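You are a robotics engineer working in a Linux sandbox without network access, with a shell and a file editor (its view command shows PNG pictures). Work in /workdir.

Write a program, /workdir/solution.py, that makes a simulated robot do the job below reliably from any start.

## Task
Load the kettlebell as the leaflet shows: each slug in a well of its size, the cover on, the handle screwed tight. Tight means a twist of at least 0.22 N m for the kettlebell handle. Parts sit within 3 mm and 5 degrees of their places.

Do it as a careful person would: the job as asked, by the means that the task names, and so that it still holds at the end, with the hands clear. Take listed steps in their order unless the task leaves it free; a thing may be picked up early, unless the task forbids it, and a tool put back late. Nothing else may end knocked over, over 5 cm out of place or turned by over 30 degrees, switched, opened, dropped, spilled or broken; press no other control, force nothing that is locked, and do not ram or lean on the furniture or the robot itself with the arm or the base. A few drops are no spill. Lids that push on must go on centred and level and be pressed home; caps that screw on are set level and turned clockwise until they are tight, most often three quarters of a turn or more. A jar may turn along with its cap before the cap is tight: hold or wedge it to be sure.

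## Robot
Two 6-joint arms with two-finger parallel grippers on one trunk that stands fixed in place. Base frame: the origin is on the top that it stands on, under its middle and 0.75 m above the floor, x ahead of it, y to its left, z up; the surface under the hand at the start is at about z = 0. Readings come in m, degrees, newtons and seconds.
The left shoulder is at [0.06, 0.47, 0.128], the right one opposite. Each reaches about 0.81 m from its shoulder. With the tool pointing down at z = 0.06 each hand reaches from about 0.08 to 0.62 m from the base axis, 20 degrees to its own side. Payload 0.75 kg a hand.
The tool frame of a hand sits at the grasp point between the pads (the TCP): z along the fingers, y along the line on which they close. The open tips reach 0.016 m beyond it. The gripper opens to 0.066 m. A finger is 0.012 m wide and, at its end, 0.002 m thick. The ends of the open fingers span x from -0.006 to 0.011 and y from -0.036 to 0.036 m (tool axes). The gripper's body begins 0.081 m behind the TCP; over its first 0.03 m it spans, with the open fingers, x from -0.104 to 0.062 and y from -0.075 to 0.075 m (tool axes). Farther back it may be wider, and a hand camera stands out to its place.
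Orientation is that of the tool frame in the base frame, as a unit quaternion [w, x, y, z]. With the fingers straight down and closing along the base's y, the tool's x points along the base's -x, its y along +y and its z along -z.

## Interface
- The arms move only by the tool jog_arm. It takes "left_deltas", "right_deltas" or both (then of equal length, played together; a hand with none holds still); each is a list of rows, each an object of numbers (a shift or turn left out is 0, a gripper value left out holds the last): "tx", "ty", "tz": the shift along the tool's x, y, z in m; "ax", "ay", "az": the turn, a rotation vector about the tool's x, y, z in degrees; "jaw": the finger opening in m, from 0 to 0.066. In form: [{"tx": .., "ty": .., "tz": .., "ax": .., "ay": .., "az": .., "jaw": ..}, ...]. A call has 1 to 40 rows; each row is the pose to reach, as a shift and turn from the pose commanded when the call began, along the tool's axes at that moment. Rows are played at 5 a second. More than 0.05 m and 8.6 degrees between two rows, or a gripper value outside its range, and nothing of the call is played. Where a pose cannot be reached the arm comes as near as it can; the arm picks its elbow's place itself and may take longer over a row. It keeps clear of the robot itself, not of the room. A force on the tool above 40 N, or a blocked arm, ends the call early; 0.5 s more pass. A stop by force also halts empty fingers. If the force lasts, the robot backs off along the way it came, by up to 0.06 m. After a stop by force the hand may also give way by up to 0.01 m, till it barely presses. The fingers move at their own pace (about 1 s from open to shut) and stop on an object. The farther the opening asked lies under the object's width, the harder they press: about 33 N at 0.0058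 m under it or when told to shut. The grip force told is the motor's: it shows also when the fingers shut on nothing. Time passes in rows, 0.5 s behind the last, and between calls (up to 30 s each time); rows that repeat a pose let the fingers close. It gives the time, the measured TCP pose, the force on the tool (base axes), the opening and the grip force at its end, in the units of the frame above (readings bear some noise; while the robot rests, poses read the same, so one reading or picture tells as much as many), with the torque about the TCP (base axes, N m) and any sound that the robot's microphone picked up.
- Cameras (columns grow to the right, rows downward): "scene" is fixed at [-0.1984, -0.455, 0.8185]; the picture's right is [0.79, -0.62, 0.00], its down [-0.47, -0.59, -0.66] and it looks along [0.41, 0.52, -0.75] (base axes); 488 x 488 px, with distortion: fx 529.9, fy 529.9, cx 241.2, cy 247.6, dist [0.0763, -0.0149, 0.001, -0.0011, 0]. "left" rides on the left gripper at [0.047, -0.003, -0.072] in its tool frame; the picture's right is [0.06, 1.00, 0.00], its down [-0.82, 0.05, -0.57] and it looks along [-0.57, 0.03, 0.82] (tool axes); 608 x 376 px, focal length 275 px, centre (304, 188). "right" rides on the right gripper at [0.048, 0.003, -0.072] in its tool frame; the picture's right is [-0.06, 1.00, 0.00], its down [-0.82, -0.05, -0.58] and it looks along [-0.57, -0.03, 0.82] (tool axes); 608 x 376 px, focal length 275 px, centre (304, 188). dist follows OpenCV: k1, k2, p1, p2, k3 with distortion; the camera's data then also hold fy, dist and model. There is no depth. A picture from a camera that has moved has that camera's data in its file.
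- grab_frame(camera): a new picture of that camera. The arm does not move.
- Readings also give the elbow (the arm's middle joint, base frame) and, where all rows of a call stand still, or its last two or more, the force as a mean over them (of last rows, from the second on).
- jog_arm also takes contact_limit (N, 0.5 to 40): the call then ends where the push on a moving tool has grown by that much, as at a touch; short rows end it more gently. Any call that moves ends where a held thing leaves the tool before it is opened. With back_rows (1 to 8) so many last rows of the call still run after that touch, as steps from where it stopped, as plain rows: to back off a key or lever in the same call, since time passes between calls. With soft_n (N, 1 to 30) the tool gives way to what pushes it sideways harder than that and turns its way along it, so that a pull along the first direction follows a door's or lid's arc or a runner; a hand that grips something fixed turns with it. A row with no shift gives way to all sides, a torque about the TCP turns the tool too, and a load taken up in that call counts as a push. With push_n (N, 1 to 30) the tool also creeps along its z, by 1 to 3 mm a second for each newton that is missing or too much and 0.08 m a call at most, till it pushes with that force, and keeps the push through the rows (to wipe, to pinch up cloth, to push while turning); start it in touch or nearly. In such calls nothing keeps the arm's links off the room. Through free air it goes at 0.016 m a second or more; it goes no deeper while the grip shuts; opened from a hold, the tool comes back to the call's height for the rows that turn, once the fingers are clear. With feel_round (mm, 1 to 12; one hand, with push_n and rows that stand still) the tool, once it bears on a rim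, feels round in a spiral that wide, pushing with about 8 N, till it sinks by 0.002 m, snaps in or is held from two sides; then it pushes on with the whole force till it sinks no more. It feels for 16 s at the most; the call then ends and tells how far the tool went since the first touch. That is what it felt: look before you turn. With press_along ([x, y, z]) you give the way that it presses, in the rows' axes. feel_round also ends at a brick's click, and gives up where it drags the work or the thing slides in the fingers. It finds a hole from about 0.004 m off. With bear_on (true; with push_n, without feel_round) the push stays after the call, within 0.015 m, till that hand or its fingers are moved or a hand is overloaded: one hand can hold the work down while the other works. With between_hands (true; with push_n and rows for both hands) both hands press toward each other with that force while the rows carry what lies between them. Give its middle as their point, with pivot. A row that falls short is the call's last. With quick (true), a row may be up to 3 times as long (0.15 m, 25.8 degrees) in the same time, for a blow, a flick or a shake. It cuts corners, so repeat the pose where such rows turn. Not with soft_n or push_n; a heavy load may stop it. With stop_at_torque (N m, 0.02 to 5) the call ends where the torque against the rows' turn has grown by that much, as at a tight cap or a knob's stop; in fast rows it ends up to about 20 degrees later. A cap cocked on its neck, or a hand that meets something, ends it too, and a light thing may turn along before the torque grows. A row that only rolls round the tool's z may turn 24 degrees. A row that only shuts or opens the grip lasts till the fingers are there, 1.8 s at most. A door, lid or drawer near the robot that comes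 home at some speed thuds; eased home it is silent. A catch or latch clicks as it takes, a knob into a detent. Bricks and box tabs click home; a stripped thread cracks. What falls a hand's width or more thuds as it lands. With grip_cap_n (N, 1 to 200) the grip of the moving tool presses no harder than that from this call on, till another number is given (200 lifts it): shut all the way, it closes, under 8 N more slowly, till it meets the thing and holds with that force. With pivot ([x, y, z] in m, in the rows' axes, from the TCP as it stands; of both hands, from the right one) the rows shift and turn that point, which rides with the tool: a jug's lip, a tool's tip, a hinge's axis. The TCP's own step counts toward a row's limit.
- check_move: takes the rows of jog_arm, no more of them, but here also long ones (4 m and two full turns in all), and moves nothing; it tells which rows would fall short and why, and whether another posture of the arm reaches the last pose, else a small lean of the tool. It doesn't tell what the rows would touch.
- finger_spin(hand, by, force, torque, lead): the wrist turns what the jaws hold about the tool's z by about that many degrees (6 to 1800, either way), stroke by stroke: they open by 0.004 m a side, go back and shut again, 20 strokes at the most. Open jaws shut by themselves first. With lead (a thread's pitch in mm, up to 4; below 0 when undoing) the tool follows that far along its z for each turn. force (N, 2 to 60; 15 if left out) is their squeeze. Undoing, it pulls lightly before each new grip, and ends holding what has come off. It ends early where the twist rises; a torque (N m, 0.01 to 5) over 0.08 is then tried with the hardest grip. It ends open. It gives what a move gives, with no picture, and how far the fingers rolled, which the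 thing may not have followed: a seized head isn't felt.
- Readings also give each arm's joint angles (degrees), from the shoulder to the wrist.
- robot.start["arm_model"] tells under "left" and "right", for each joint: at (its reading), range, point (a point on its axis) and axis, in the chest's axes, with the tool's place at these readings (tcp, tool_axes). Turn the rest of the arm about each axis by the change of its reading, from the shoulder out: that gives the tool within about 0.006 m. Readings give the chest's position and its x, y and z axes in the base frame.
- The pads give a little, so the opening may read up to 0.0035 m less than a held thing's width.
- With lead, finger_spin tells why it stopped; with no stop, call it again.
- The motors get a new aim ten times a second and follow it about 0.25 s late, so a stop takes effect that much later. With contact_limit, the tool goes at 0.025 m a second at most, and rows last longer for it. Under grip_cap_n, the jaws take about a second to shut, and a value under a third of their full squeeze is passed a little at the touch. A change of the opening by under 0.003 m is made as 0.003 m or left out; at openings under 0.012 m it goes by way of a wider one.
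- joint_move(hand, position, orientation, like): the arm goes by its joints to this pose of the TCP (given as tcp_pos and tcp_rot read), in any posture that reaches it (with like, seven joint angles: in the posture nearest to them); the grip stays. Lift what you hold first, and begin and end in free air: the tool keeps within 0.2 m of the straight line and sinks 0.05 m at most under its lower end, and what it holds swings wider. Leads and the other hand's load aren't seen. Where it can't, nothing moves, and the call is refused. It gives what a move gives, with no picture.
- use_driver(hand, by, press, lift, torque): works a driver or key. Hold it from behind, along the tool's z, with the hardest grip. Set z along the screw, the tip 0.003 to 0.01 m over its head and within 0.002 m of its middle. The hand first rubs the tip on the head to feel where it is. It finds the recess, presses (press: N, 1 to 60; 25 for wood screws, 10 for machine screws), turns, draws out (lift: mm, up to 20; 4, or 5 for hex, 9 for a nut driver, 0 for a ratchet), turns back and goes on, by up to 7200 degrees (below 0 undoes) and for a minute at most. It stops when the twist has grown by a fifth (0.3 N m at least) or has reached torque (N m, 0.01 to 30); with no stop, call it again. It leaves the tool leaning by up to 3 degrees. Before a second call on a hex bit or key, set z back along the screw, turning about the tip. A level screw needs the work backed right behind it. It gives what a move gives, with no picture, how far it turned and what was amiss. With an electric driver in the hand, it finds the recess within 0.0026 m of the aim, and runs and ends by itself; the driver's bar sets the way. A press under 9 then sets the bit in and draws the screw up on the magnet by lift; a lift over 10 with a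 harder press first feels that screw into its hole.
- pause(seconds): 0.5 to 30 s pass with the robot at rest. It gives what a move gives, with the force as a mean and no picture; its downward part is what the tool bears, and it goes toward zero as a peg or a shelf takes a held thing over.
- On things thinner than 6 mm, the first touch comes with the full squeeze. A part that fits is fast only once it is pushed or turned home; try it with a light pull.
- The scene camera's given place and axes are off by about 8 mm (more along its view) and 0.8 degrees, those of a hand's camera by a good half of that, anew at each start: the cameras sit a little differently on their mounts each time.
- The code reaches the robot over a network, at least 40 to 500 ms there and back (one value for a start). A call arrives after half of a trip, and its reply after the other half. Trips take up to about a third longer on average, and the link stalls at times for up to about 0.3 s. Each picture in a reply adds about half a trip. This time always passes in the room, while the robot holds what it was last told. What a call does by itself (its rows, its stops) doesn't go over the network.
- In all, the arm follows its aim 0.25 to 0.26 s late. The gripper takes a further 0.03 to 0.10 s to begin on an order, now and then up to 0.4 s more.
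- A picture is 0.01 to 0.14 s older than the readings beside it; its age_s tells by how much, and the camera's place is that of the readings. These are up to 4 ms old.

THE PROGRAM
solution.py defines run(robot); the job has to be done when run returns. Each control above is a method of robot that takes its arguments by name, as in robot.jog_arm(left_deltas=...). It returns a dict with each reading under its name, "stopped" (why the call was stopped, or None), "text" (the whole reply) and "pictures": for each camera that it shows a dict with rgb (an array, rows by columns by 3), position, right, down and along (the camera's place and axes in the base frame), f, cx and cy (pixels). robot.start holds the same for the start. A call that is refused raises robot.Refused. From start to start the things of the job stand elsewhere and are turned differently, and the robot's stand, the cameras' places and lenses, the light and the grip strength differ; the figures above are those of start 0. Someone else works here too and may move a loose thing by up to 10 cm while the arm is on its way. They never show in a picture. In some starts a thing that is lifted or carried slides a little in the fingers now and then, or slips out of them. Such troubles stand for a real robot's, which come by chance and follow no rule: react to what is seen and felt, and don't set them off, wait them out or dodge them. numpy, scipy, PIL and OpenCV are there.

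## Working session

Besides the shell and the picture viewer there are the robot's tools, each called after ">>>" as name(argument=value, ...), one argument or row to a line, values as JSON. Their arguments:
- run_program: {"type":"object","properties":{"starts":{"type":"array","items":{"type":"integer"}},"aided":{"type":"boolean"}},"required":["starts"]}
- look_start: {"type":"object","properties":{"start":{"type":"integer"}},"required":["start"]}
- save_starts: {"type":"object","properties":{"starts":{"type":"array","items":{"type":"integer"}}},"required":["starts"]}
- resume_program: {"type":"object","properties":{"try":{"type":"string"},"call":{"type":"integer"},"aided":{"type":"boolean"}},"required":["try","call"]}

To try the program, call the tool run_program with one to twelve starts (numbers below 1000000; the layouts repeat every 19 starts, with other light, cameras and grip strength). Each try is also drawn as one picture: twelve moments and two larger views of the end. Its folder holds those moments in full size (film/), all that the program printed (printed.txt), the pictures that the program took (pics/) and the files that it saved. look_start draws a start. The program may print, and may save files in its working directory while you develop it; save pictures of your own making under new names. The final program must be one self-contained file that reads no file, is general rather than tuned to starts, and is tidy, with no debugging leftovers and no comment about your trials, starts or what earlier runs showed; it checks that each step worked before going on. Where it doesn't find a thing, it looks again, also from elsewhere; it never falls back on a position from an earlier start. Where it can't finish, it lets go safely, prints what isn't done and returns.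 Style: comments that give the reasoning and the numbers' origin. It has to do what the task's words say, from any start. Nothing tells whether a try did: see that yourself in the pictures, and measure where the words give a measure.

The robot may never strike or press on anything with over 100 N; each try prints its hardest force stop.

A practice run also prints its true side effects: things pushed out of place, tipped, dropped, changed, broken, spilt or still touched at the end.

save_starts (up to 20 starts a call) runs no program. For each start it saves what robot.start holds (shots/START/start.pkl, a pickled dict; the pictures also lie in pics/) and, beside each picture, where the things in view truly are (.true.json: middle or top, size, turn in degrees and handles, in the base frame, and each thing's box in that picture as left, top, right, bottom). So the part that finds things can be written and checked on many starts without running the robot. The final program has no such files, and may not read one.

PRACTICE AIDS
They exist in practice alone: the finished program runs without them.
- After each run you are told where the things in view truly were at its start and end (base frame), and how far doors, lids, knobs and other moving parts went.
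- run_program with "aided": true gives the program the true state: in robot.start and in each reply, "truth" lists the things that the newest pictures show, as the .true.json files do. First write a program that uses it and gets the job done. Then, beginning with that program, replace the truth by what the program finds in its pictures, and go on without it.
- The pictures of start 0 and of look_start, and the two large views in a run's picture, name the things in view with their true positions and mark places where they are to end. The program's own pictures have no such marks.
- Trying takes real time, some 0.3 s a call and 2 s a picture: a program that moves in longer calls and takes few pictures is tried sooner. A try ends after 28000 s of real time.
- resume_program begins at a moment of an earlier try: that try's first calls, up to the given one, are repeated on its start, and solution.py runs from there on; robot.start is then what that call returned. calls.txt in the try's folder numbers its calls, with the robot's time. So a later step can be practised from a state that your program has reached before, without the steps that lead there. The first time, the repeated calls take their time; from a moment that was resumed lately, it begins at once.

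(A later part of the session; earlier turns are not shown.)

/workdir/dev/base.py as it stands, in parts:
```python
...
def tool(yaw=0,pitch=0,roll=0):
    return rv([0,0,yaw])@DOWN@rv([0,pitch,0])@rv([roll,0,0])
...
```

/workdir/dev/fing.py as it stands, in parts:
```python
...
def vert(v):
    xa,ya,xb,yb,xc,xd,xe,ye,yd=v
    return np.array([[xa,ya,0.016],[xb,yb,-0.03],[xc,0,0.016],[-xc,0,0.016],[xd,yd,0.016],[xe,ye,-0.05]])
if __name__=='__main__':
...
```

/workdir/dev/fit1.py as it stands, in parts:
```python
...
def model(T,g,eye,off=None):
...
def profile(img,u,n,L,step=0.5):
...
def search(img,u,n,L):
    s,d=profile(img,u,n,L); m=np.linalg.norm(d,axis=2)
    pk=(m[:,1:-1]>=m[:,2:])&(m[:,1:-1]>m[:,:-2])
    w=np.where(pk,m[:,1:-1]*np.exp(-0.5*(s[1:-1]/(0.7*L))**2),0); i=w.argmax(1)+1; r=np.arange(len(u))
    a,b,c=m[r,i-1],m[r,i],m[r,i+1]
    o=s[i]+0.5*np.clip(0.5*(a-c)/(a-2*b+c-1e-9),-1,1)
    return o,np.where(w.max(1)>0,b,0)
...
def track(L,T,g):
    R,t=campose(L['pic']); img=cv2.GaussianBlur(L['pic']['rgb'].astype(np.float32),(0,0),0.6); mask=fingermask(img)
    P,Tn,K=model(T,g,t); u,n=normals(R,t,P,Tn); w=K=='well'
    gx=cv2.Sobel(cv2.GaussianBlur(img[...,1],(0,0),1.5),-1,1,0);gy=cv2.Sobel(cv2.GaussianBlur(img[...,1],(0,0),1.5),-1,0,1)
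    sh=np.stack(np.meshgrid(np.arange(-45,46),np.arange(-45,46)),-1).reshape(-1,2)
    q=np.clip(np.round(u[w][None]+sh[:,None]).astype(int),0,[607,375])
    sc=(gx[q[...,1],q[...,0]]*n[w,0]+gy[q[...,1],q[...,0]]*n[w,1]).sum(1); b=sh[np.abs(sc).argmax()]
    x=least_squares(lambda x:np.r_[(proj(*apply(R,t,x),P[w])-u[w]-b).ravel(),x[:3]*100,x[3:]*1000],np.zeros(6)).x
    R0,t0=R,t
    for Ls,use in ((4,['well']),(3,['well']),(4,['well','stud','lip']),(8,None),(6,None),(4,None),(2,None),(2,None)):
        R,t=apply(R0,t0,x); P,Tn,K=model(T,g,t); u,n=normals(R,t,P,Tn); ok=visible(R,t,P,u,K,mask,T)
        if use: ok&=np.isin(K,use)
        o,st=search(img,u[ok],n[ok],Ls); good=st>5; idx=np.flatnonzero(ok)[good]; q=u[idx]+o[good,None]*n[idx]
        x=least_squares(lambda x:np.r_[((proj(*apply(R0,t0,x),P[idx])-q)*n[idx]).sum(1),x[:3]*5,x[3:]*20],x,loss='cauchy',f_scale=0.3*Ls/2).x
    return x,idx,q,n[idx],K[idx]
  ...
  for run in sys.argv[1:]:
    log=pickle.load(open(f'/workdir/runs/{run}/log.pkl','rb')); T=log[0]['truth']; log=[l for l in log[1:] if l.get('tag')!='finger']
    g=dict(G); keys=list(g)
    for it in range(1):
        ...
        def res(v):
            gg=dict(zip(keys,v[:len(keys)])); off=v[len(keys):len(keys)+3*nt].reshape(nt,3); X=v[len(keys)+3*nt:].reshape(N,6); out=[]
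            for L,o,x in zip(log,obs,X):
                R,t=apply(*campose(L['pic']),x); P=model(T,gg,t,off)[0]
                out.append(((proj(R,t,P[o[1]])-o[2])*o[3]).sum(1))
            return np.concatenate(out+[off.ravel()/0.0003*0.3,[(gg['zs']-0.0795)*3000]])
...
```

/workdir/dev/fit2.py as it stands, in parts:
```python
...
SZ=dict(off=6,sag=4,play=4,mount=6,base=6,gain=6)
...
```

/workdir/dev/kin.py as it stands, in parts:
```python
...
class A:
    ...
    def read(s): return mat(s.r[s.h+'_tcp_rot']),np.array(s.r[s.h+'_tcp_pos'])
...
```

```bash
cd /workdir; python3 - <<'E'
s=open('dev/fit1.py').read()
s=s.replace("log=[l for l in log[1:] if l.get('tag')!='finger']\n","log=[l for l in log[1:] if l.get('tag')!='finger'][:14]\n")
s=s.replace("        o,st=search(img,u[ok],n[ok],Ls); good=st>5","        if not ok.any(): continue\n        o,st=search(img,u[ok],n[ok],Ls); good=st>5")
open('dev/fit1.py','w').write(s)
s=open('dev/fing.py').read()
s=s.replace("[xc,0,0.016],[-xc,0,0.016]","[0.0085,xc-0.0065,0.016],[-0.0025,xc-0.0065,0.016]")
open('dev/fing.py','w').write(s)
E
(python3 dev/fit1.py 005_start2 005_start25 & python3 dev/fit1.py 005_start13 005_start10; wait) | cut -c1-200
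python3 dev/fing.py | tail -9
cat > dev/fit3.py <<'E'
import sys; sys.path.insert(0,'/workdir/dev')
from fit2 import *
np.set_printoptions(precision=2,linewidth=200)
v9,cams=pickle.load(open('/workdir/dev/fing.pkl','rb'))
for c in cams:
    h=c['h']; O=[o for o in pickle.load(open(f"/workdir/runs/{c['run']}/true.pkl",'rb')) if o['hand']==h]
    m=np.r_[np.degrees(c['x'][:3]),c['R'].T@c['x'][3:]*1000]
    print(c['run'],h,len(O))
    for use in (['mount','off'],['mount','off','base'],['mount','off','sag']):
        n=sum(SZ[u] for u in use)-6
        v=least_squares(lambda v:np.r_[res(h,O,np.r_[m,v],use).ravel(),v*0.05],np.zeros(n),loss='soft_l1',f_scale=0.3).x
        r=np.median(np.abs(res(h,O,np.r_[m,v],use)),axis=0)
        print('  ',use[-1],'rot',r[:3]/3,'pos',r[3:],'v',v)
E
python3 dev/fit3.py
```

```text
005_start13 {'ztop': 85.22, 'ring': 37.97, 'rl': 14.42, 'rs': 11.91, 'rlip': 55.85, 'rstud': 4.28, 'bx': 259.15, 'by': 129.56, 'r1': 13.84, 'r2': 11.07, 'zs': 79.08} med 0.21848410696589332
005_start10 {'ztop': 85.53, 'ring': 38.12, 'rl': 14.55, 'rs': 12.03, 'rlip': 55.91, 'rstud': 4.53, 'bx': 260.28, 'by': 129.82, 'r1': 13.88, 'r2': 11.34, 'zs': 79.5} med 0.17067206730087991
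005_start2 {'ztop': 85.47, 'ring': 38.04, 'rl': 14.49, 'rs': 11.98, 'rlip': 56.01, 'rstud': 4.53, 'bx': 260.01, 'by': 129.78, 'r1': 13.82, 'r2': 11.25, 'zs': 79.54} med 0.16810845415853828
005_start25 {'ztop': 84.97, 'ring': 38.01, 'rl': 14.46, 'rs': 11.95, 'rlip': 55.04, 'rstud': 4.11, 'bx': 259.43, 'by': 129.4, 'r1': 13.78, 'r2': 11.2, 'zs': 78.84} med 0.2061372457745475
2 0.10942722215905826 [  8.0384   1.9001  17.4292  22.4089   6.4436  -1.631  -25.546    6.6848  -0.0829]
005_start2 left [-0.12  0.54  0.09] [-2.24 -2.11 -3.89] tool [-0.5  -0.09 -0.24] [ 3.82 -2.48 -1.96]
005_start2 right [-0.35  0.01  0.2 ] [-3.23  3.82  2.57] tool [-0.1  -0.35  0.15] [-4.4 -3.5 -0.1]
005_start25 left [-0.33  0.12  0.01] [-4.96  2.15 -7.93] tool [-0.12 -0.32 -0.05] [ 2.51 -5.11 -7.73]
005_start25 right [-0.31 -0.15 -0.12] [ 2.64 -3.1   2.81] tool [ 0.21 -0.3  -0.01] [0.76 2.69 4.08]
005_start13 left [0.04 0.57 0.06] [-0.02 -1.3  -1.31] tool [-0.5   0.07 -0.28] [ 1.81 -0.13 -0.33]
005_start13 right [-0.28  0.03  0.18] [-3.42  4.44  0.85] tool [-0.11 -0.29  0.13] [-3.91 -3.66 -1.86]
005_start10 left [0.01 0.17 0.2 ] [ 1.57  2.61 -0.94] tool [-0.25  0.03  0.07] [-1.49  1.66 -2.28]
005_start10 right [-0.89 -0.99  0.06] [-4.07  0.81 -0.58] tool [ 0.82 -0.85  0.62] [-0.09 -4.08 -0.94]
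005_start2 left 7
   off rot [0.14 0.21 0.08] pos [0.52 0.38 0.43] v [ 0.06  0.08 -0.23 -0.39  0.38 -2.34]
   base rot [0.17 0.05 0.06] pos [0.77 0.16 0.19] v [ 0.3  -1.31  0.65 -0.51 -0.19 -1.85  0.97  0.67 -0.3   4.6   0.88  3.5 ]
   sag rot [0.11 0.14 0.08] pos [0.21 0.12 0.17] v [ 0.01  0.32 -1.93 -0.36  0.31 -2.43 -0.02  0.39  0.78  1.21]
005_start2 right 7
   off rot [0.1  0.1  0.08] pos [0.97 0.36 0.28] v [-1.67 -0.56  0.61  4.57  0.17 -2.02]
   base rot [0.14 0.12 0.1 ] pos [0.44 0.25 0.25] v [-0.65  0.2   0.23  4.67 -0.16 -1.66 -0.02 -0.25 -0.65  1.31 -5.03  2.81]
   sag rot [0.14 0.11 0.14] pos [0.69 0.18 0.13] v [-1.65 -1.61 -2.83  4.59  0.36 -2.    0.16  1.03  0.45 -1.6 ]
005_start25 left 7
   off rot [0.19 0.06 0.02] pos [0.87 0.15 0.54] v [-0.43  0.35 -0.54  0.56  1.16 -2.15]
   base rot [0.09 0.06 0.02] pos [0.78 0.17 0.5 ] v [-0.18 -1.55 -0.21  0.4   1.05 -2.1   1.63  0.5   0.18  0.04 -1.08  0.28]
   sag rot [0.12 0.08 0.01] pos [0.55 0.12 0.33] v [-0.39  0.49 -1.25  0.47  1.2  -2.11 -0.02  0.2   1.53 -0.19]
005_start25 right 7
   off rot [0.22 0.08 0.05] pos [0.57 0.53 0.26] v [ 0.35 -0.41  0.21  0.51 -1.19  3.33]
   base rot [0.14 0.06 0.05] pos [0.37 0.24 0.17] v [-0.11  0.41 -0.01  0.52 -1.23  2.76  0.61 -0.23 -0.1  -4.36  0.35  0.04]
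   sag rot [0.17 0.04 0.03] pos [0.21 0.47 0.21] v [ 0.41 -0.68 -1.76  0.51 -1.29  3.38  0.05  0.59 -0.82  2.06]
005_start13 left 7
   off rot [0.23 0.13 0.04] pos [0.77 0.21 0.67] v [-1.38 -0.67  1.05  4.08 -0.18 -1.62]
   base rot [0.23 0.12 0.07] pos [0.5  0.07 0.16] v [-0.57 -0.4   0.37  4.35 -0.08 -1.32  0.38 -0.33  0.57  2.32  3.85 -0.06]
   sag rot [0.11 0.16 0.05] pos [0.84 0.09 0.23] v [-1.43 -0.4   5.03  4.03 -0.44 -1.65 -0.05 -1.14  0.7   1.42]
005_start13 right 7
   off rot [1.04 0.81 0.36] pos [1.71 1.1  1.9 ] v [ 2.6   1.26 -0.46 -6.5  -0.98  2.56]
   base rot [0.41 0.2  0.09] pos [0.89 0.64 0.63] v [ 0.9  -0.05  0.64 -5.79 -0.78  1.88 -0.78 -0.89  0.89  0.4   7.64 -0.09]
   sag rot [1.   0.36 0.28] pos [1.32 1.24 0.35] v [ 2.69  2.75 -0.22 -6.59 -0.63  2.6  -0.28 -0.15 -0.02 -1.47]
005_start10 left 7
   off rot [0.31 0.03 0.04] pos [0.84 0.12 0.14] v [-0.1  -0.09 -0.48  0.46  0.65  3.76]
   base rot [0.29 0.03 0.03] pos [0.91 0.14 0.17] v [-0.11  0.04 -0.31  0.42  0.62  3.64 -0.27  0.05  0.11 -1.03 -0.97  0.11]
   sag rot [0.28 0.07 0.05] pos [0.81 0.21 0.15] v [-0.12  0.26  0.7   0.49  0.55  3.74 -0.06 -0.35 -0.09  0.72]
005_start10 right 7
   off rot [0.11 0.25 0.09] pos [0.28 0.61 0.73] v [-0.1   0.19 -0.85 -0.12  0.96  0.34]
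   base rot [0.51 1.41 0.55] pos [3.78 4.09 5.99] v [ -2.17  -4.02   5.92  -2.46  -0.52  -3.75   2.83   2.45  -2.17 -22.78  45.74   6.11]
   sag rot [0.24 0.45 0.21] pos [2.01 4.05 1.13] v [ 0.02  0.93 -5.82 -0.12  2.07  0.43 -0.11  1.34 -0.22 -6.46]
```

```bash
cd /workdir
cat > src/10_geometry.py <<'E'
import itertools

import cv2
import numpy as np
from scipy.spatial.transform import Rotation

MM = 0.001
DEG = np.pi / 180
X, Y, Z = np.eye(3)


class Trouble(Exception):
    """A step did not work; the text says what was seen or felt."""


# ---------------------------------------------------------------- geometry

def norm(v):
    return np.linalg.norm(v, axis=-1)


def unit(v):
    return v / (norm(v)[..., None] + 1e-12)


def turn(vector):
    """Rotation matrix of a rotation vector (radians)."""
    return cv2.Rodrigues(np.asarray(vector, float))[0]


def turn_vector(matrix):
    return Rotation.from_matrix(matrix).as_rotvec()


def heading(angle):
    """Level unit vector(s) at this angle from x."""
    return np.stack([np.cos(angle), np.sin(angle), np.zeros_like(angle)], -1)


def frame(z, x):
    """Axes with the given z, and x as near to the given one as can be."""
    z = unit(z)
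    y = unit(np.cross(z, x))
    return np.column_stack([np.cross(y, z), y, z])


def swing(a, b):
    """The shortest rotation that takes direction a to direction b."""
    axis = np.cross(a, b)
    return turn(unit(axis) * np.arctan2(norm(axis), a @ b))


class Pose:
    """Axes R and origin p. `a @ b` chains poses, `a @ points` maps points out."""

    def __init__(self, R=np.eye(3), p=np.zeros(3)):
        self.R, self.p = np.array(R, float), np.array(p, float)

    def __matmul__(self, other):
        if isinstance(other, Pose):
            return Pose(self.R @ other.R, self.R @ other.p + self.p)
        return np.asarray(other) @ self.R.T + self.p

    @property
    def axis(self):
        return self.R[:, 2]

    @property
    def tilt(self):
        return np.arccos(np.clip(self.R[2, 2], -1, 1))

    def inverse(self):
        return Pose(self.R.T, -self.p @ self.R)

    def local(self, points):
        return (points - self.p) @ self.R

    def shifted(self, shift):
        return Pose(self.R, self.p + shift)

    def stepped(self, step):
        """Turned by step[:3] and shifted by step[3:], both in its own axes."""
        return self @ Pose(turn(step[:3]), step[3:])

    def step_to(self, other):
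        change = self.inverse() @ other
        return np.r_[turn_vector(change.R), change.p]


def level(x, y, z, yaw=0.0):
    return Pose(turn(yaw * Z), [x, y, z])


def slack(turns, shifts):
    """Standard deviations of a pose, from degrees and millimetres."""
    return np.r_[np.ones(3) * turns * DEG, np.ones(3) * shifts * MM] + 1e-7


def cylinder_distance(points, radius, bottom, top):
    side = np.hypot(points[..., 0], points[..., 1]) - radius
    end = np.maximum(bottom - points[..., 2], points[..., 2] - top)
    return np.hypot(np.maximum(side, 0), np.maximum(end, 0)) + np.minimum(np.maximum(side, end), 0)


def box_distance(points, low, high):
    beyond = np.maximum(np.asarray(low) - points, points - np.asarray(high))
    return norm(np.maximum(beyond, 0)) + np.minimum(beyond.max(-1), 0)


def path_distance(points, path):
    """Distance to a line drawn through the points of `path`."""
    run = np.diff(path, axis=0)
    offset = points[..., None, :] - path[:-1]
    share = np.clip((offset * run).sum(-1) / (run * run).sum(-1), 0, 1)
    return norm(offset - share[..., None] * run).min(-1)


def lathe_distance(points, profile):
    """Distance (never too large) to a convex turned shape; profile: (r, z), bottom up."""
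    normal = unit(np.diff(profile, axis=0)[:, ::-1] * [1, -1])
    flat = np.stack([np.hypot(points[..., 0], points[..., 1]), points[..., 2]], -1)
    sides = (flat @ normal.T - (normal * profile[:-1]).sum(1)).max(-1)
    return np.maximum(sides, np.maximum(profile[0, 1] - flat[..., 1], flat[..., 1] - profile[-1, 1]))


# An outline is a list of pieces (points, normals). Each normal is that of the
# plane through the eye that grazes the shape at the point; it points outward.

def crease(start, end, outward, eye, count):
    points = np.linspace(start, end, count)
    normals = unit(np.cross(np.subtract(end, start), points - eye))
    return points, normals * np.sign(normals @ outward)[:, None]


def rim(centre, radius, eye, count):
    radial = heading(np.arange(count) * 2 * np.pi / count)
    points = np.asarray(centre) + radius * radial
    normals = unit(np.cross(np.cross(Z, radial), points - eye))
    return points, normals * np.sign((normals * radial).sum(1))[:, None]


def flanks(radius, bottom, top, eye, count):
    """The two side lines of a cylinder round z."""
    spread = np.arccos(radius / max(norm(eye[:2]), radius))
    normals = np.repeat(heading(np.arctan2(eye[1], eye[0]) + np.array([-spread, spread])), count, 0)
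    return radius * normals + np.tile(np.linspace(bottom, top, count), 2)[:, None] * Z, normals


def lathe_outline(profile, eye, count):
    """Where a rounded turned shape passes from facing the eye to facing away."""
    radial = heading(np.arange(count) * 2 * np.pi / count)[:, None]
    normal = unit(np.gradient(profile, axis=0)[:, ::-1] * [1, -1])
    points = profile[:, :1] * radial + profile[:, 1:] * Z
    normals = normal[:, :1] * radial + normal[:, 1:] * Z
    facing = (normals * (eye - points)).sum(-1)
    i, j = np.nonzero(facing[:, :-1] * facing[:, 1:] < 0)
    share = (facing[i, j] / (facing[i, j] - facing[i, j + 1]))[:, None]
    return tuple(a[i, j] + share * (a[i, j + 1] - a[i, j]) for a in (points, normals))
E
cat > src/20_things.py <<'E'


# ---------------------------------------------------------------- the things
# Sizes were measured from calibrated pictures of the parts.

BOARD_TOP = 12 * MM

# How the colour changes across an edge, from a thing outward (weights on R, G, B).
ANY = np.zeros(3)
BRIGHTER = unit(np.array([1.0, 1.0, 1.0]))
TO_TEAL = unit(np.array([0.0, 1.0, 1.0]))
FROM_TEAL = unit(np.array([2.0, -1.0, -1.0]))
TO_WOOD = unit(np.array([0.6, -0.1, -1.0]))


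class Thing:
    """A rigid shape: `shape` gives distances to it, `edges` its outline."""
    name = ""
    reach = 1.0  # no part lies farther than this from its origin

    def __init__(self, pose=None):
        self.pose = pose

    def distance(self, points):
        return self.shape(self.pose.local(points))

    def outline(self, view):
        """Points, normals and colour changes of its edges, in its own frame."""
        pieces = self.edges(self.pose.local(view.camera.p), view)
        return (np.vstack([piece[0] for piece, _ in pieces]),
                np.vstack([piece[1] for piece, _ in pieces]),
                np.vstack([np.tile(tone, (len(piece[0]), 1)) for piece, tone in pieces]))


class Fingers(Thing):
    """Both fingers in the tool frame; seen only to find the camera's true mount."""
    # Straight silhouette edges of the +y finger, y counted from its pad:
    # the outer back, the tip, and the inner lower edge, each with its outward way.
    LINES = [(np.array([8.6, 3.1, 13.2]), np.array([17.0, 21.4, -27.7]), X, 20),
             (np.array([6.3, 0.0, 16.0]), np.array([-0.3, 0.0, 16.0]), -Y, 6),
             (np.array([-2.8, 0.3, 12.7]), np.array([-24.3, 6.3, -46.7]), -Y, 24)]
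    # Corners of one finger, its rounded root included; they bound what it hides.
    HULLS = [np.array([[8.0, 2, 16], [8, 0, 16], [-2, 0, 16], [-28, 7, -56], [-28, 36, -56],
                       [19, 25, -36], [19, 5, -36]]),
             np.array([[x, y, z] for y in (5, 34) for x, z in ((18, -32), (25, -40), (28, -52), (10, -60))])]

    def shape(self, points):
        return np.ones(points.shape[:-1])

    def edges(self, eye, view):
        return [(crease(*((point * MM + view.opening / 2 * Y) * side for point in (start, end)),
                        outward * side, eye, count), BRIGHTER)
                for side in np.array([[1, 1, 1], [1, -1, 1]])
                for start, end, outward, count in self.LINES]


class Board(Thing):
    """Origin: the middle of its top face; x across it, toward the leaflet."""
    name = "board"
    HALF = np.array([130, 260]) * MM

    def shape(self, points):
        return box_distance(points, [*-self.HALF, -BOARD_TOP], [*self.HALF, 0])

    def edges(self, eye, view):
        pieces = []
        for out, along, count in ((X, Y, 40), (-X, Y, 40), (Y, X, 20), (-Y, X, 20)):
            middle, half = out * np.r_[self.HALF, 0], 0.97 * along * np.r_[self.HALF, 0]
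            # Where the eye sees the board's side, the wood begins at that side's foot.
            if (eye - middle) @ out > 0:
                middle = middle - BOARD_TOP * Z
            pieces.append((crease(middle - half, middle + half, out, eye, count), TO_WOOD))
        return pieces


class Body(Thing):
    """Origin: the middle of its top face."""
    name = "body"
    reach = 0.1
    HEIGHT = 85.5 * MM  # of the top face over the table
    LIP = 56 * MM
    STUD_RADIUS, STUD_TOP = 4.8 * MM, 52.5 * MM
    WELLS = 38 * MM * heading((18 + 72 * np.arange(5)) * DEG)
    WELL_RADII = np.array([12, 14.5, 12, 14.5, 14.5]) * MM
    PROFILE = np.array([[40, -73.5], [50, -65], [58, -55], [64, -43], [67.5, -30], [68, -22],
                        [67, -14], [64, -5]]) * MM

    def __init__(self, pose=None):
        super().__init__(pose)
        self.filled = {}  # well number -> the slug in it

    def shape(self, points):
        return np.minimum.reduce([lathe_distance(points, self.PROFILE),
                                  cylinder_distance(points, self.LIP, -0.02, 0),
                                  cylinder_distance(points, self.STUD_RADIUS, 0, self.STUD_TOP)])

    def edges(self, eye, view):
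        wells = [(rim(self.WELLS[i], self.WELL_RADII[i], eye, 24), TO_TEAL)
                 for i in range(5) if i not in self.filled]
        return wells + [(rim(0 * Z, self.LIP, eye, 48), ANY)]


class Slug(Thing):
    """Origin: its middle; z along it."""
    reach = 0.04
    HALF = 34 * MM
    BEVEL = 0.7 * MM
    RADII = {"steel": 13.9 * MM, "brass": 11.4 * MM}

    def __init__(self, metal, pose=None):
        super().__init__(pose)
        self.metal, self.name, self.radius = metal, metal + " slug", self.RADII[metal]

    def shape(self, points):
        return cylinder_distance(points, self.radius, -self.HALF, self.HALF)

    def edges(self, eye, view):
        ends = [rim(end * (self.HALF - self.BEVEL / 2) * Z, self.radius - self.BEVEL / 3, eye, 24)
                for end in (-1, 1)]
        sides = flanks(self.radius, 0.003 - self.HALF, self.HALF - 0.003, eye, 14)
        return [(piece, ANY) for piece in ends + [sides]]


class Cover(Thing):
    """Origin: the middle of its lower rim."""
    name = "cover"
    reach = 0.07
    BOSS_RADIUS, BOSS_FOOT, TOP, BORE = 19 * MM, 35 * MM, 46 * MM, 5.5 * MM
    PROFILE = np.array([[63.5, 0], [64, 6], [63.5, 12], [61.5, 19], [57, 26], [50, 31], [40, 34],
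                        [20, 35.5]]) * MM

    def shape(self, points):
        return np.minimum(lathe_distance(points, self.PROFILE),
                          cylinder_distance(points, self.BOSS_RADIUS, 0, self.TOP))

    def edges(self, eye, view):
        foot = rim(0 * Z, self.PROFILE[0, 0], eye, 48)
        return [(lathe_outline(self.PROFILE, eye, 48), FROM_TEAL), (foot, FROM_TEAL),
                (rim(self.TOP * Z, self.BORE, eye, 12), TO_TEAL),
                (rim(self.TOP * Z, self.BOSS_RADIUS, eye, 24), ANY)]


class Handle(Thing):
    """Origin: the middle of the hub's underside; z toward the bar, x along the bar."""
    name = "handle"
    reach = 0.15
    TUBE, HUB_RADIUS, HUB_TOP, BORE = 11 * MM, 20 * MM, 28 * MM, 5.5 * MM
    BAR = 113 * MM  # height of the bar's middle line
    # The tube's middle line (x, z), from the hub round to the middle of the bar.
    HALF_LOOP = np.array([[20, 16], [35, 20], [48, 28], [58, 45], [66, 68], [69.5, 88],
                          [65, 104], [52, 112], [30, 113], [0, 113]]) * MM

    @property
    def loop(self):
        half = np.insert(self.HALF_LOOP, 1, 0, axis=1)
        return np.vstack([half, (half * [-1, 1, 1])[-2::-1]])

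    def shape(self, points):
        return np.minimum(path_distance(points, self.loop) - self.TUBE,
                          cylinder_distance(points, self.HUB_RADIUS, 0, self.HUB_TOP))

    def edges(self, eye, view):
        loop = self.loop
        middles = np.vstack([loop[:-1] + share * np.diff(loop, axis=0) for share in (0.25, 0.75)])
        along = np.tile(unit(np.diff(loop, axis=0)), (2, 1))
        toward = eye - middles
        toward -= along * (toward * along).sum(1)[:, None]
        sine = self.TUBE / np.maximum(norm(toward), self.TUBE)[:, None]
        aside = np.cross(along, unit(toward)) * np.sqrt(1 - sine ** 2)
        normals = np.vstack([sine * unit(toward) + aside, sine * unit(toward) - aside])
        pieces = [(np.tile(middles, (2, 1)) + self.TUBE * normals, normals),
                  flanks(self.HUB_RADIUS, 0.003, self.HUB_TOP - 0.003, eye, 5),
                  rim(0 * Z, self.HUB_RADIUS, eye, 24), rim(self.HUB_TOP * Z, self.HUB_RADIUS, eye, 24)]
        return [(piece, BRIGHTER) for piece in pieces]
E
cat > src/30_arm_model.py <<'E'


# ---------------------------------------------------------------- the arms' geometry

def about(axis, angles):
    """Rotation matrices about y (1) or z (2), for any array of angles."""
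    c, s, o = np.cos(angles), np.sin(angles), np.zeros_like(angles)
    rows = [c, o, s, o, o + 1, o, -s, o, c] if axis == 1 else [c, -s, o, s, c, o, o, o, o + 1]
    return np.stack(rows, -1).reshape(np.shape(angles) + (3, 3))


class Linkage:
    """One arm's links, and how its true tool pose differs from the one that is read."""

    # Joint limits (radians) with room for the soft joints' lag. The elbow stays
    # bent and the wrist stays off its singular, straight pose.
    LOW = np.array([-150, -90, 31, -160, 20, -168]) * DEG
    HIGH = np.array([150, 64, 160, 160, 120, 168]) * DEG
    # What calibration finds, by the spread that each part has: joint zeros,
    # give under gravity (per N m, joints 2 to 5), the foot's pose, the hand's pose.
    SPREAD = np.r_[np.array([1, 0.7, 0.7, 4, 2, 3]) * DEG, np.array([0.3, 0.3, 0.5, 0.5]) * DEG,
                   slack(0.3, 5), slack(0.2, 0.5)]

    def __init__(self, model, chest):
        points = np.array(model["point"]) + chest
        self.shoulder = points[1]
        self.upper = norm(points[3] - points[1])
        self.fore = norm(points[5] - points[3])
        self.hand = norm(model["tcp"] + chest - points[5])
        self.sense = np.sign(model["axis"][0][2])  # the two arms count their rolls oppositely
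        upper = points[3] - points[1]
        azimuth = self.sense * model["at"][0] * DEG
        self.crook = np.arctan2(upper @ heading(azimuth), upper[2]) - model["at"][1] * DEG
        self.error = np.zeros(len(self.SPREAD))

    def frames(self, q):
        """Tool axes, then elbow, wrist and TCP, for joint angles q (..., 6)."""
        waist = about(2, self.sense * q[..., 0])
        fore = waist @ about(1, q[..., 1] + q[..., 2])
        R = fore @ about(2, self.sense * q[..., 3]) @ about(1, q[..., 4]) @ about(2, self.sense * q[..., 5])
        elbow = self.shoulder + self.upper * (waist @ about(1, q[..., 1] + self.crook))[..., 2]
        wrist = elbow + self.fore * fore[..., 2]
        return R, elbow, wrist, wrist + self.hand * R[..., 2]

    def forward(self, q):
        R, _, _, tcp = self.frames(q)
        return Pose(R, tcp)

    def angles(self, R, p):
        """Joint angles (elbow up) for tool axes R and TCP p, limits unchecked."""
        wrist = p - self.hand * R[..., 2] - self.shoulder
        azimuth = np.arctan2(wrist[..., 1], wrist[..., 0])
        cosine = (norm(wrist) ** 2 - self.upper ** 2 - self.fore ** 2) / (2 * self.upper * self.fore)
        bend = np.arccos(np.clip(cosine, -1, 1))
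        lean = (np.arctan2(norm(wrist[..., :2]), wrist[..., 2])
                - np.arctan2(self.fore * np.sin(bend), self.upper + self.fore * np.cos(bend)))
        M = np.swapaxes(about(2, azimuth) @ about(1, lean + bend), -1, -2) @ R
        return np.stack([self.sense * azimuth, lean - self.crook, bend + self.crook,
                         self.sense * np.arctan2(M[..., 1, 2], M[..., 0, 2]),
                         np.arccos(np.clip(M[..., 2, 2], -1, 1)),
                         self.sense * np.arctan2(M[..., 2, 1], -M[..., 2, 0])], -1)

    def room(self, q):
        """The least angle left to any joint limit; negative outside them."""
        return np.minimum(q - self.LOW, self.HIGH - q).min(-1)

    def true_pose(self, q, error=None):
        """Where the tool really is when the motors read q."""
        error = self.error if error is None else error
        R, elbow, wrist, _ = self.frames(q)
        # Weights (N) of the upper arm, the forearm and the hand, at their middles.
        loads = [(8, (self.shoulder + elbow) / 2), (7, (elbow + wrist) / 2), (7, wrist + 0.08 * R[:, 2])]
        across = heading(self.sense * q[0] + np.pi / 2)
        roll = self.sense * unit(wrist - elbow)
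        pitch = turn(roll * q[3]) @ across
        torques = [axis @ sum(np.cross(middle - joint, -weight * Z) for weight, middle in loads[first:])
                   for axis, joint, first in ((across, self.shoulder, 0), (across, elbow, 1),
                                              (roll, wrist, 2), (pitch, wrist, 2))]
        pose = self.forward(q + error[:6] + np.r_[0, error[6:10] * torques, 0]).stepped(error[16:])
        foot = Pose(p=self.shoulder)
        return foot.stepped(error[10:16]) @ foot.inverse() @ pose

    def angles_for(self, pose):
        """The readings at which the tool really has this pose."""
        aim = pose
        for _ in range(5):
            q = self.angles(aim.R, aim.p)
            aim = self.forward(q) @ self.true_pose(q).inverse() @ pose
        return self.angles(aim.R, aim.p)
E
cat > src/40_vision.py <<'E'


# ---------------------------------------------------------------- pictures and edge fitting

def camera_pose(picture):
    u, _, v = np.linalg.svd(np.column_stack([picture["right"], picture["down"], picture["along"]]))
    return Pose(u @ v, picture["position"])


class View:
    """A hand camera's picture with the arm's state when it was taken."""

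    def __init__(self, arm, picture, opening):
        self.arm, self.opening = arm, opening
        self.rgb = cv2.GaussianBlur(picture["rgb"].astype(np.float32), (0, 0), 0.6)
        self.focal, self.centre = picture["f"], np.array([picture["cx"], picture["cy"]])
        self.size = np.array(self.rgb.shape[1::-1])
        # The camera's pose is given with more digits than the TCP's.
        read = camera_pose(picture) @ arm.given_mount.inverse()
        self.q = arm.links.angles(read.R, read.p)
        self.wobble = np.zeros(6)  # the tool's departure from the arm's model in this picture
        self.hidden = np.zeros(self.rgb.shape[:2], bool)
        self.place()

    def place(self):
        self.tool = self.arm.links.true_pose(self.q).stepped(self.wobble)
        self.camera = self.tool @ self.arm.mount

    def mask_fingers(self):
        mask = np.zeros(self.rgb.shape[:2], np.uint8)
        for hull, side in itertools.product(Fingers.HULLS, (1, -1)):
            pixels, _ = self.project(self.tool @ ((hull * MM + self.opening / 2 * Y) * [1, side, 1]))
            cv2.fillConvexPoly(mask, cv2.convexHull(np.round(pixels).astype(np.int32)), 1)
        self.hidden = cv2.dilate(mask, np.ones((7, 7), np.uint8)) > 0

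    def project(self, points):
        local = self.camera.local(points)
        depth = np.maximum(local[..., 2], 1e-3)
        return self.focal * local[..., :2] / depth[..., None] + self.centre, depth

    def cells(self, pixels):
        """Row and column indices of the pixels, kept inside the picture."""
        return (np.clip(pixels[..., 1], 0, self.size[1] - 1).astype(np.intp),
                np.clip(pixels[..., 0], 0, self.size[0] - 1).astype(np.intp))

    def shows(self, pixels):
        inside = ((pixels > 3) & (pixels < self.size - 3)).all(-1)
        return inside & ~self.hidden[self.cells(pixels)]

    def sample(self, pixels):
        """Colours at an array (a, b, 2) of pixels; a pixel's middle lies at +0.5."""
        return cv2.remap(self.rgb, (pixels - 0.5).astype(np.float32), None, cv2.INTER_CUBIC,
                         borderMode=cv2.BORDER_REPLICATE)

    def unblocked(self, points, solids):
        """Whether the sight lines to the points pass all the solids."""
        steps = np.cumsum(np.linspace(2, 13, 20)) * MM
        toward = self.camera.p - points
        line = points[:, None] + np.minimum(steps, norm(toward)[:, None])[..., None] * unit(toward)[:, None]
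        free = np.ones(len(points), bool)
        for solid in solids:
            near = free & (norm(line - solid.pose.p).min(1) < solid.reach)
            if near.any():
                free[near] = solid.distance(line[near]).min(1) > -0.5 * MM
        return free


class Edges:
    """A thing's visible outline in one view, matched to the edges that the picture has."""

    FAINTEST = 2.5  # grey levels per pixel; the cameras' grain stays under this

    def __init__(self, thing, view, solids, span):
        self.thing, self.view = thing, view
        local, normals, tones = thing.outline(view)
        points = thing.pose @ local
        pixels, _ = view.project(points)
        keep = view.shows(pixels)
        keep[keep] = view.unblocked(points[keep], {thing, *solids})
        self.local, self.normals = local[keep], normals[keep] @ thing.pose.R.T
        across = self.normals @ view.camera.R[:, :2]
        self.across, self.gain = unit(across), view.focal / (norm(across) + 1e-9)
        self.found, self.strength = self.search(pixels[keep], tones[keep], span)

    def search(self, pixels, tones, span):
        """The best edge within `span` pixels across the outline, to a fraction of a pixel."""
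        if not len(pixels):
            return pixels, np.zeros(0)
        offsets = np.arange(-span - 1, span + 1.01, 0.5)
        line = pixels[:, None] + offsets[:, None] * self.across[:, None]
        along = self.across[:, None, ::-1] * [1, -1]
        colours = sum(self.view.sample(line + k * along) for k in (-1.2, 0, 1.2)) / 3
        change = colours[:, 2:] - colours[:, :-2]
        slope = np.where(tones.any(1)[:, None], (change * tones[:, None]).sum(-1), norm(change))
        inner = slope[:, 1:-1]
        peaks = (inner >= slope[:, 2:]) & (inner > slope[:, :-2]) & self.view.shows(line[:, 2:-2])
        # Of several edges the nearer one counts for more.
        merit = np.where(peaks, inner * np.exp(-(offsets[2:-2] / span) ** 2), 0)
        best, rows = merit.argmax(1), np.arange(len(pixels))
        a, b, c = (slope[rows, best + k] for k in range(3))
        offset = offsets[best + 2] + 0.25 * np.clip((a - c) / np.minimum(a - 2 * b + c, -1e-6), -1, 1)
        return pixels + offset[:, None] * self.across, np.where(merit.max(1) > 0, b, 0)

    def misses(self):
        """Pixels from the found edges to the outline, and their change per metre of a point's shift."""
        pixels, depth = self.view.project(self.thing.pose @ self.local)
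        return ((pixels - self.found) * self.across).sum(1), self.normals * (self.gain / depth)[:, None]

    def matched(self, within=1.0):
        return (np.abs(self.misses()[0]) < within) & (self.strength > self.FAINTEST)


def fit(free, views, spans, fixed=(), solids=(), wobble=None, calibrate=False):
    """Move things until their outlines lie on the pictures' edges.

    free: {thing: how far its pose may stray (see `slack`)}. The outlines of
    `fixed` things count too, while `solids` only hide. With `wobble` each view
    may depart that far from its arm's model; with `calibrate` the models are
    fitted as well. `spans` are the search widths, coarse to fine. Returns the
    last round's Edges.
    """
    spreads = dict(free)
    if wobble is not None:
        spreads.update({view: wobble for view in views})
    if calibrate:
        spreads.update({view.arm.links: Linkage.SPREAD for view in views})
    ends = np.cumsum([len(spread) for spread in spreads.values()])
    columns = {key: slice(end - len(spreads[key]), end) for key, end in zip(spreads, ends)}
    scale = np.concatenate(list(spreads.values()))
    origins = {thing: thing.pose for thing in free}
    state = np.concatenate([np.zeros(6) if key in free else key.wobble if key in views else key.error
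                            for key in spreads])
    everything = {*free, *fixed, *solids}

    def rates(pose, points, pull):
        return np.hstack([np.cross(points - pose.p, pull) @ pose.R, pull @ pose.R])

    def model_rates(view):
        links, base = view.arm.links, view.arm.links.true_pose(view.q)
        return np.column_stack([base.step_to(links.true_pose(view.q, links.error + nudge)) / 1e-5
                                for nudge in 1e-5 * np.eye(len(links.error))])

    chains = {view: model_rates(view) for view in views} if calibrate else {}
    for span in spans:
        found = [Edges(thing, view, everything, span) for view in views for thing in (*free, *fixed)]
        noise = max(0.4, span / 4)
        for _ in range(3):
            matrix, vector = np.diag(scale ** -2.0), state / scale ** 2
            for edges in found:
                thing, view = edges.thing, edges.view
                miss, pull = edges.misses()
                points = thing.pose @ edges.local
                rows = np.zeros((len(miss), len(state)))
                if thing in free:
                    rows[:, columns[thing]] = rates(thing.pose, points, pull)
                if view in columns:
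                    rows[:, columns[view]] = -rates(view.tool, points, pull)
                if calibrate:
                    rows[:, columns[view.arm.links]] = -rates(view.tool, points, pull) @ chains[view]
                # Faint edges count less, and far-off ones (clutter) hardly at all.
                weight = np.clip(edges.strength / Edges.FAINTEST - 0.7, 0, 3) / 3
                weight = weight / (noise ** 2 + miss ** 2) / (1 + (miss / (3 * noise)) ** 2)
                matrix += rows.T @ (rows * weight[:, None])
                vector += rows.T @ (miss * weight)
            state = state - scale * np.linalg.solve(matrix * np.outer(scale, scale), vector * scale)
            for key, part in columns.items():
                if key in free:
                    key.pose = origins[key].stepped(state[part])
                elif key in views:
                    key.wobble = state[part]
                else:
                    key.error = state[part]
            if wobble is not None:
                for view in views:
                    view.place()
    return found


def agreement(found, thing=None, view=None):
    """The share of the outline that lies on an edge, and how many points of it show."""
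    hits = np.concatenate([[]] + [e.matched() for e in found
                                  if thing in (None, e.thing) and view in (None, e.view)])
    return hits.sum() / max(len(hits), 1), len(hits)
E
cat > src/50_search.py <<'E'


# ---------------------------------------------------------------- finding things

# Things are looked for in front of the trunk, as far as the hands reach.
AREA = np.array([[-0.02, -0.46], [0.62, 0.46]])


def plan_view(view, height, cell):
    """The picture redrawn on the level plane at this height: colours, validity, places."""
    xs, ys = (np.arange(low, high, cell) for low, high in AREA.T)
    places = np.stack(np.broadcast_arrays(xs[:, None], ys, height), -1)
    pixels, _ = view.project(places)
    return view.sample(pixels), view.shows(pixels), places


def tealness(rgb):
    return (rgb[..., 1] + rgb[..., 2]) / 2 - rgb[..., 0]


def correlate(image, kernel):
    return cv2.filter2D(image.astype(np.float32), -1, kernel.astype(np.float32), borderType=cv2.BORDER_CONSTANT)


def kernel_places(radius, cell):
    steps = np.arange(-int(radius / cell), int(radius / cell) + 1) * cell
    return np.stack(np.broadcast_arrays(steps[:, None], steps, 0.0), -1)


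def spot_body(view):
    """Score and pose of the best teal disc with five holes; its turn is known to a fifth."""
    cell = 2 * MM
    rgb, valid, places = plan_view(view, Body.HEIGHT, cell)
    teal = np.clip(tealness(rgb), 0, None) * valid
    teal = np.minimum(teal / max(np.percentile(teal, 99.7), 30), 1)
    spots = kernel_places(Body.LIP, cell)
    best = (0, None)
    for yaw in np.arange(0, 72, 6) * DEG:
        to_well = norm(spots[..., None, :] - level(0, 0, 0, yaw) @ Body.WELLS).min(-1)
        holes, face = to_well < 10 * MM, (to_well > 16 * MM) & (norm(spots) < Body.LIP)
        # Hidden parts count against it, so that half a shape can't pass for the whole.
        score = correlate(teal, face / face.sum()) - correlate(np.where(valid, teal, 0.5), holes / holes.sum())
        if score.max() > best[0]:
            best = (score.max(), level(*places.reshape(-1, 3)[score.argmax()], yaw))
    return best


def sort_wells(body, views):
    """Turn the body by fifths until its large and small wells lie as in the pictures."""
    def merit(pose):
        body.pose = pose
        found = [Edges(body, view, (), 1.5) for view in views]
        return sum(e.strength[e.matched()].sum() for e in found)

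    body.pose = max([body.pose.stepped(np.r_[k * 72 * DEG * Z, 0, 0, 0]) for k in range(5)], key=merit)


def spot_board(views):
    """The pose at which the board's outline best parts grey from wood."""
    cell = 4 * MM
    total, count = 0, 0
    for view in views:
        rgb, valid, places = plan_view(view, BOARD_TOP / 2, cell)
        warmth = (rgb[..., 0] - rgb[..., 2]) / (rgb[..., 0] + rgb[..., 2] + 20)
        valid &= (tealness(rgb) < 25) & (rgb.max(-1) > 70)
        total, count = total + np.clip(warmth, -0.1, 0.35) * valid, count + valid
    seen = count > 0
    warmth = total / np.maximum(count, 1)
    warmth = (warmth - warmth[seen].mean()) * seen
    spots = kernel_places(0.32, cell)
    best = (-np.inf, None)
    for yaw in np.arange(-30, 31, 2) * DEG:
        beyond = (np.abs(level(0, 0, 0, yaw).local(spots)[..., :2]) - Board.HALF).max(-1)
        score = correlate(warmth, np.sign(beyond) * (np.abs(beyond) < 0.02) - 0.2 * (beyond < 0))
        if score.max() > best[0]:
            best = (score.max(), level(*places.reshape(-1, 3)[score.argmax()][:2], BOARD_TOP, yaw))
    return best[1]


def find_mount(arm, views):
    """Set the camera's true mount from where the fingers appear in it."""
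    shown = []
    for opening in {round(view.opening, 2) for view in views}:
        group = [view for view in views if round(view.opening, 2) == opening]
        # The fingers are the one dark thing that stays put from picture to picture.
        steady = copy.copy(group[0])
        steady.rgb = np.minimum(np.percentile([v.rgb for v in group], 70, axis=0), 150).astype(np.float32)
        steady.camera, steady.hidden = arm.given_mount, np.zeros_like(steady.hidden)
        shown.append(steady)
    fingers = Fingers(Pose())
    found = fit({fingers: slack(1, 8)}, shown, (40, 25, 15, 8, 4, 2, 2))
    arm.mount = fingers.pose.inverse() @ arm.given_mount
    for view in views:
        view.place()
        view.mask_fingers()
    return agreement(found)[0]


def calibrate(views):
    """Fit the arms' models to the body's wells and the board's edges; returns those two."""
    sightings = sorted(((*spot_body(view), view) for view in views), key=lambda s: -s[0])
    if sightings[0][0] < 0.35:
        raise Trouble("the kettlebell's body was not seen")
    body = Body(sightings[0][1])
    anchors = []
    for score, pose, view in sightings:
        # Uncalibrated, a hand's camera misplaces things by a few centimetres.
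        if score < 0.35 or norm(pose.p - body.pose.p) > 0.08:
            continue
        fifths = np.round(pose.step_to(body.pose)[2] / (72 * DEG))
        seen = Body(pose.stepped(np.r_[fifths * 72 * DEG * Z, 0, 0, 0]))
        view.wobble = view.tool.step_to(body.pose @ seen.pose.inverse() @ view.tool)
        view.place()
        anchors.append(view)
    fit({}, anchors, (5,), fixed=[body], wobble=slack(4, 20))
    sort_wells(body, anchors)
    flat = slack([0, 0, 10], [30, 30, 0])
    fit({}, anchors, (4, 2), fixed=[body], wobble=slack(4, 20))
    fit({body: flat}, anchors, (3, 2, 2), wobble=slack(0.15, 0.4), calibrate=True)
    for view in views:
        view.place()
    board = Board(spot_board(anchors))
    fit({board: flat}, views, (10, 6), solids=[body])
    found = fit({body: flat, board: flat}, views, (8, 5, 3, 2, 2), wobble=slack(0.1, 0.3), calibrate=True)
    return body, board, found
E
sed -i 's/^import itertools/import copy\nimport itertools/' src/10_geometry.py
cat > build.sh <<'E'
#!/bin/sh
cd /workdir; cat src/[0-9]*.py > ${1:-solution.py}; cp ${1:-solution.py} dev/sol.py 2>/dev/null; python3 -m py_compile ${1:-solution.py}
E
chmod +x build.sh; ./build.sh dev/sol.py
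cat > dev/off.py <<'E'
import sys; sys.path.insert(0,'/workdir/dev')
from sol import *
import pickle,time
np.set_printoptions(precision=2,suppress=True,linewidth=180)
START=pickle.load(open('/workdir/shots/0/start.pkl','rb'))
class FakeArm:
    def __init__(s,h):
        s.side=h; s.links=Linkage(START['arm_model'][h],np.array(START['chest position']))
        R=Rotation.from_quat(np.roll(START[h+'_tcp_rot'],-1)).as_matrix()
        s.given_mount=s.mount=Pose(R,START[h+'_tcp_pos']).inverse()@camera_pose(START['pictures'][h])
def draw(view,things,solids=(),scale=2,crop=None,gamma=0.7):
    im=cv2.resize((255*(np.clip(view.rgb,0,255)/255)**gamma).astype(np.uint8)[...,::-1],None,fx=scale,fy=scale,interpolation=cv2.INTER_CUBIC)
    allp=[]
    for t in things:
        e=Edges(t,view,list(things)+list(solids),2); u,_=view.project(t.pose@e.local); m=e.matched(); allp.append(u)
        for p,k in zip(u,m): cv2.circle(im,tuple(np.round((p*scale-0.5)*4).astype(int)),4,(0,255,0) if k else (0,0,255),-1,cv2.LINE_AA,2)
    if crop:
        u=np.vstack(allp); c=((u.min(0)+u.max(0))/2*scale) if len(u) else np.array([100,100])
        im=cv2.getRectSubPix(im,(crop,crop),(float(round(c[0])),float(round(c[1]))))
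    return im
def tile(ims,cols,out):
    h=max(i.shape[0] for i in ims); w=max(i.shape[1] for i in ims); S=np.zeros((((len(ims)-1)//cols+1)*h,cols*w,3),np.uint8)
    for k,i in enumerate(ims): S[k//cols*h:k//cols*h+i.shape[0],k%cols*w:k%cols*w+i.shape[1]]=i
    cv2.imwrite(out,S)
def load5(run):
    log=pickle.load(open(f'/workdir/runs/{run}/log.pkl','rb')); arms={h:FakeArm(h) for h in ('left','right')}
    views=[View(arms[l['hand']],l['pic'],l['read'][l['hand']+'_opening']) for l in log[1:] if l['read'][l['hand']+'_opening']>0.01]
    return arms,views,log[0]['truth']
E
cat > dev/t1.py <<'E'
from off import *
for run in sys.argv[1:]:
    t0=time.time(); arms,views,T=load5(run)
    for a in arms.values(): print(' mount',round(find_mount(a,[v for v in views if v.arm is a]),2),a.given_mount.step_to(a.mount)/[DEG,DEG,DEG,MM,MM,MM])
    views=[v for v in views if v.opening>0.06]
    body,board,found=calibrate(views); TT={t['name']:t for t in T}
    print(run,'t',round(time.time()-t0),'body',(body.pose.p-TT['kettlebell body']['centre'])[:2]/MM,turn_vector(body.pose.R)[2]/DEG-TT['kettlebell body']['yaw'],'board',(board.pose.p-TT['kettlebell board']['centre'])[:2]/MM,agreement(found,body),agreement(found,board))
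    for a in arms.values(): print('  ',a.links.error/np.r_[[DEG]*13,[MM]*3,[DEG]*3,[MM]*3],'wob',np.sqrt(np.mean([v.wobble**2 for v in views if v.arm is a],0))/[DEG,DEG,DEG,MM,MM,MM])
    pickle.dump((arms,views,T,body,board),open(f'/workdir/runs/{run}/cal.pkl','wb'))
E
cd dev; export OMP_NUM_THREADS=1 OPENBLAS_NUM_THREADS=1; python3 t1.py 005_start2 005_start25 005_start13 > /tmp/a.txt & python3 t1.py 005_start10 004_start17 004_start5 004_start3; wait; cat /tmp/a.txt
```

```text
 mount 0.96 [-0.01  0.22  0.17  1.61  2.28 -0.4 ]
 mount 0.93 [-0.89 -0.95  0.05 -4.14  0.7  -0.47]
005_start10 t 14 body [0.61 0.  ] -0.40037410911567406 board [0.61 0.17] (np.float64(0.8704507512520868), 2995) (np.float64(0.7876447876447876), 1295)
   [-0.05  0.31 -0.22  0.3   0.62  3.56 -0.02 -0.13  0.22  0.21 -0.15  0.16  0.    0.13  0.61  0.49  0.1   0.29 -0.02  0.43 -0.2  -0.27] wob [0.03 0.01 0.02 0.11 0.1  0.1 ]
   [ 0.08  0.09 -0.61 -0.23  0.62  0.58 -0.02 -0.05 -0.    0.02 -0.03  0.28  0.01 -0.13 -0.53  0.45 -0.12  0.33  0.    0.21  0.11  0.07] wob [0.02 0.03 0.01 0.09 0.1  0.08]
 mount 1.0 [ 0.14  0.09 -0.45 -0.2  -0.92  0.07]
 mount 1.0 [ 0.06  0.25 -0.04 -7.62  0.55 -9.38]
004_start17 t 18 body [2.17 2.  ] 0.7168788354427562 board [2.13 2.82] (np.float64(0.8270060396893874), 4636) (np.float64(0.7618429591174561), 1541)
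   [-0.2   0.01  0.15 -0.57  0.45 -0.54  0.01 -0.05  0.27  0.13 -0.04 -0.03  0.02  1.05  0.37  1.34  0.21  0.35  0.    0.32  0.04 -0.3 ] wob [0.02 0.03 0.03 0.13 0.15 0.15]
   [ 0.66  0.31  0.01 -0.67 -2.35  1.61  0.01  0.06  0.66  0.31  0.24 -0.43  0.06 -0.75  0.49  2.47 -0.18  0.27  0.01  1.35 -0.07 -1.05] wob [0.02 0.02 0.02 0.17 0.14 0.11]
 mount 1.0 [-0.77 -0.17 -0.29  0.11  3.18 -0.3 ]
 mount 1.0 [-0.46 -0.3   0.36  1.56  0.07 -8.8 ]
 mount 0.93 [-0.21  0.53  0.07 -2.19 -2.59 -3.15]
 mount 0.95 [-0.32  0.01  0.26 -3.22  3.68  2.86]
005_start2 t 14 body [-0.87  3.6 ] 0.7415684543908583 board [-0.75  3.49] (np.float64(0.8610430521526077), 2857) (np.float64(0.7594043887147336), 1276)
   [-0.05  0.04  0.02 -0.45  0.13 -2.14 -0.02  0.02  0.38  0.04  0.04  0.1   0.   -1.66  2.44  2.2   0.1   0.3   0.01  0.47 -0.17 -0.17] wob [0.02 0.02 0.03 0.06 0.07 0.05]
   [-1.08  0.35  0.06  4.71 -0.32 -1.82  0.    0.04  0.12  0.09  0.18 -0.48 -0.1   1.49 -2.13  1.82 -0.11  0.33 -0.01  0.18  0.01 -0.31] wob [0.02 0.03 0.03 0.09 0.1  0.12]
 mount 1.0 [-0.4   0.    0.13 -4.83  1.82 -7.74]
 mount 0.96 [-0.36 -0.25  0.03  2.54 -3.3   2.74]
005_start25 t 14 body [1.86 0.95] -0.10597088994953197 board [1.89 1.5 ] (np.float64(0.8221574344023324), 3087) (np.float64(0.7496159754224271), 1302)
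   [-0.5   0.27 -0.2   0.62  0.86 -1.99 -0.01 -0.    0.28  0.12  0.01 -0.06  0.04  0.92  0.45  2.21  0.11  0.26  0.01  0.43 -0.09 -0.12] wob [0.03 0.02 0.02 0.08 0.08 0.1 ]
   [ 0.11  0.03 -0.21  0.51 -1.26  2.81  0.01 -0.    0.07  0.16  0.12  0.03  0.01 -0.88 -0.61  1.24 -0.09  0.32  0.01  0.14  0.31 -0.01] wob [0.02 0.02 0.02 0.06 0.13 0.1 ]
 mount 0.95 [-0.03  0.55  0.04  0.19 -1.72 -0.99]
 mount 0.9 [-0.28 -0.01  0.2  -3.31  4.28  0.82]
005_start13 t 14 body [ 1.11 -6.42] 0.04211956417151441 board [ 0.91 -6.36] (np.float64(0.8462571332661967), 2979) (np.float64(0.7965162311955661), 1263)
   [-0.94  0.21  0.03  4.2  -0.06 -1.36 -0.02 -0.    0.13  0.29  0.05 -0.31  0.08  3.4  -0.93  1.04  0.12  0.36  0.01  0.43 -0.16 -0.2 ] wob [0.02 0.02 0.03 0.06 0.11 0.09]
   [ 1.24  0.61  0.29 -5.89 -0.78  1.53  0.01 -0.05  0.16 -0.01 -0.48 -0.74  0.11 -3.26  0.94  1.4  -0.14  0.31  0.01  0.14 -0.01 -0.1 ] wob [0.02 0.04 0.03 0.12 0.14 0.13]Traceback (most recent call last):
  File "/workdir/dev/t1.py", line 7, in <module>
    print(run,'t',round(time.time()-t0),'body',(body.pose.p-TT['kettlebell body']['centre'])[:2]/MM,turn_vector(body.pose.R)[2]/DEG-TT['kettlebell body']['yaw'],'board',(board.pose.p-TT['kettlebell board']['centre'])[:2]/MM,agreement(found,body),agreement(found,board))
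                                                                                                                                                                                       ~~^^^^^^^^^^^^^^^^^^^^
KeyError: 'kettlebell board'
```

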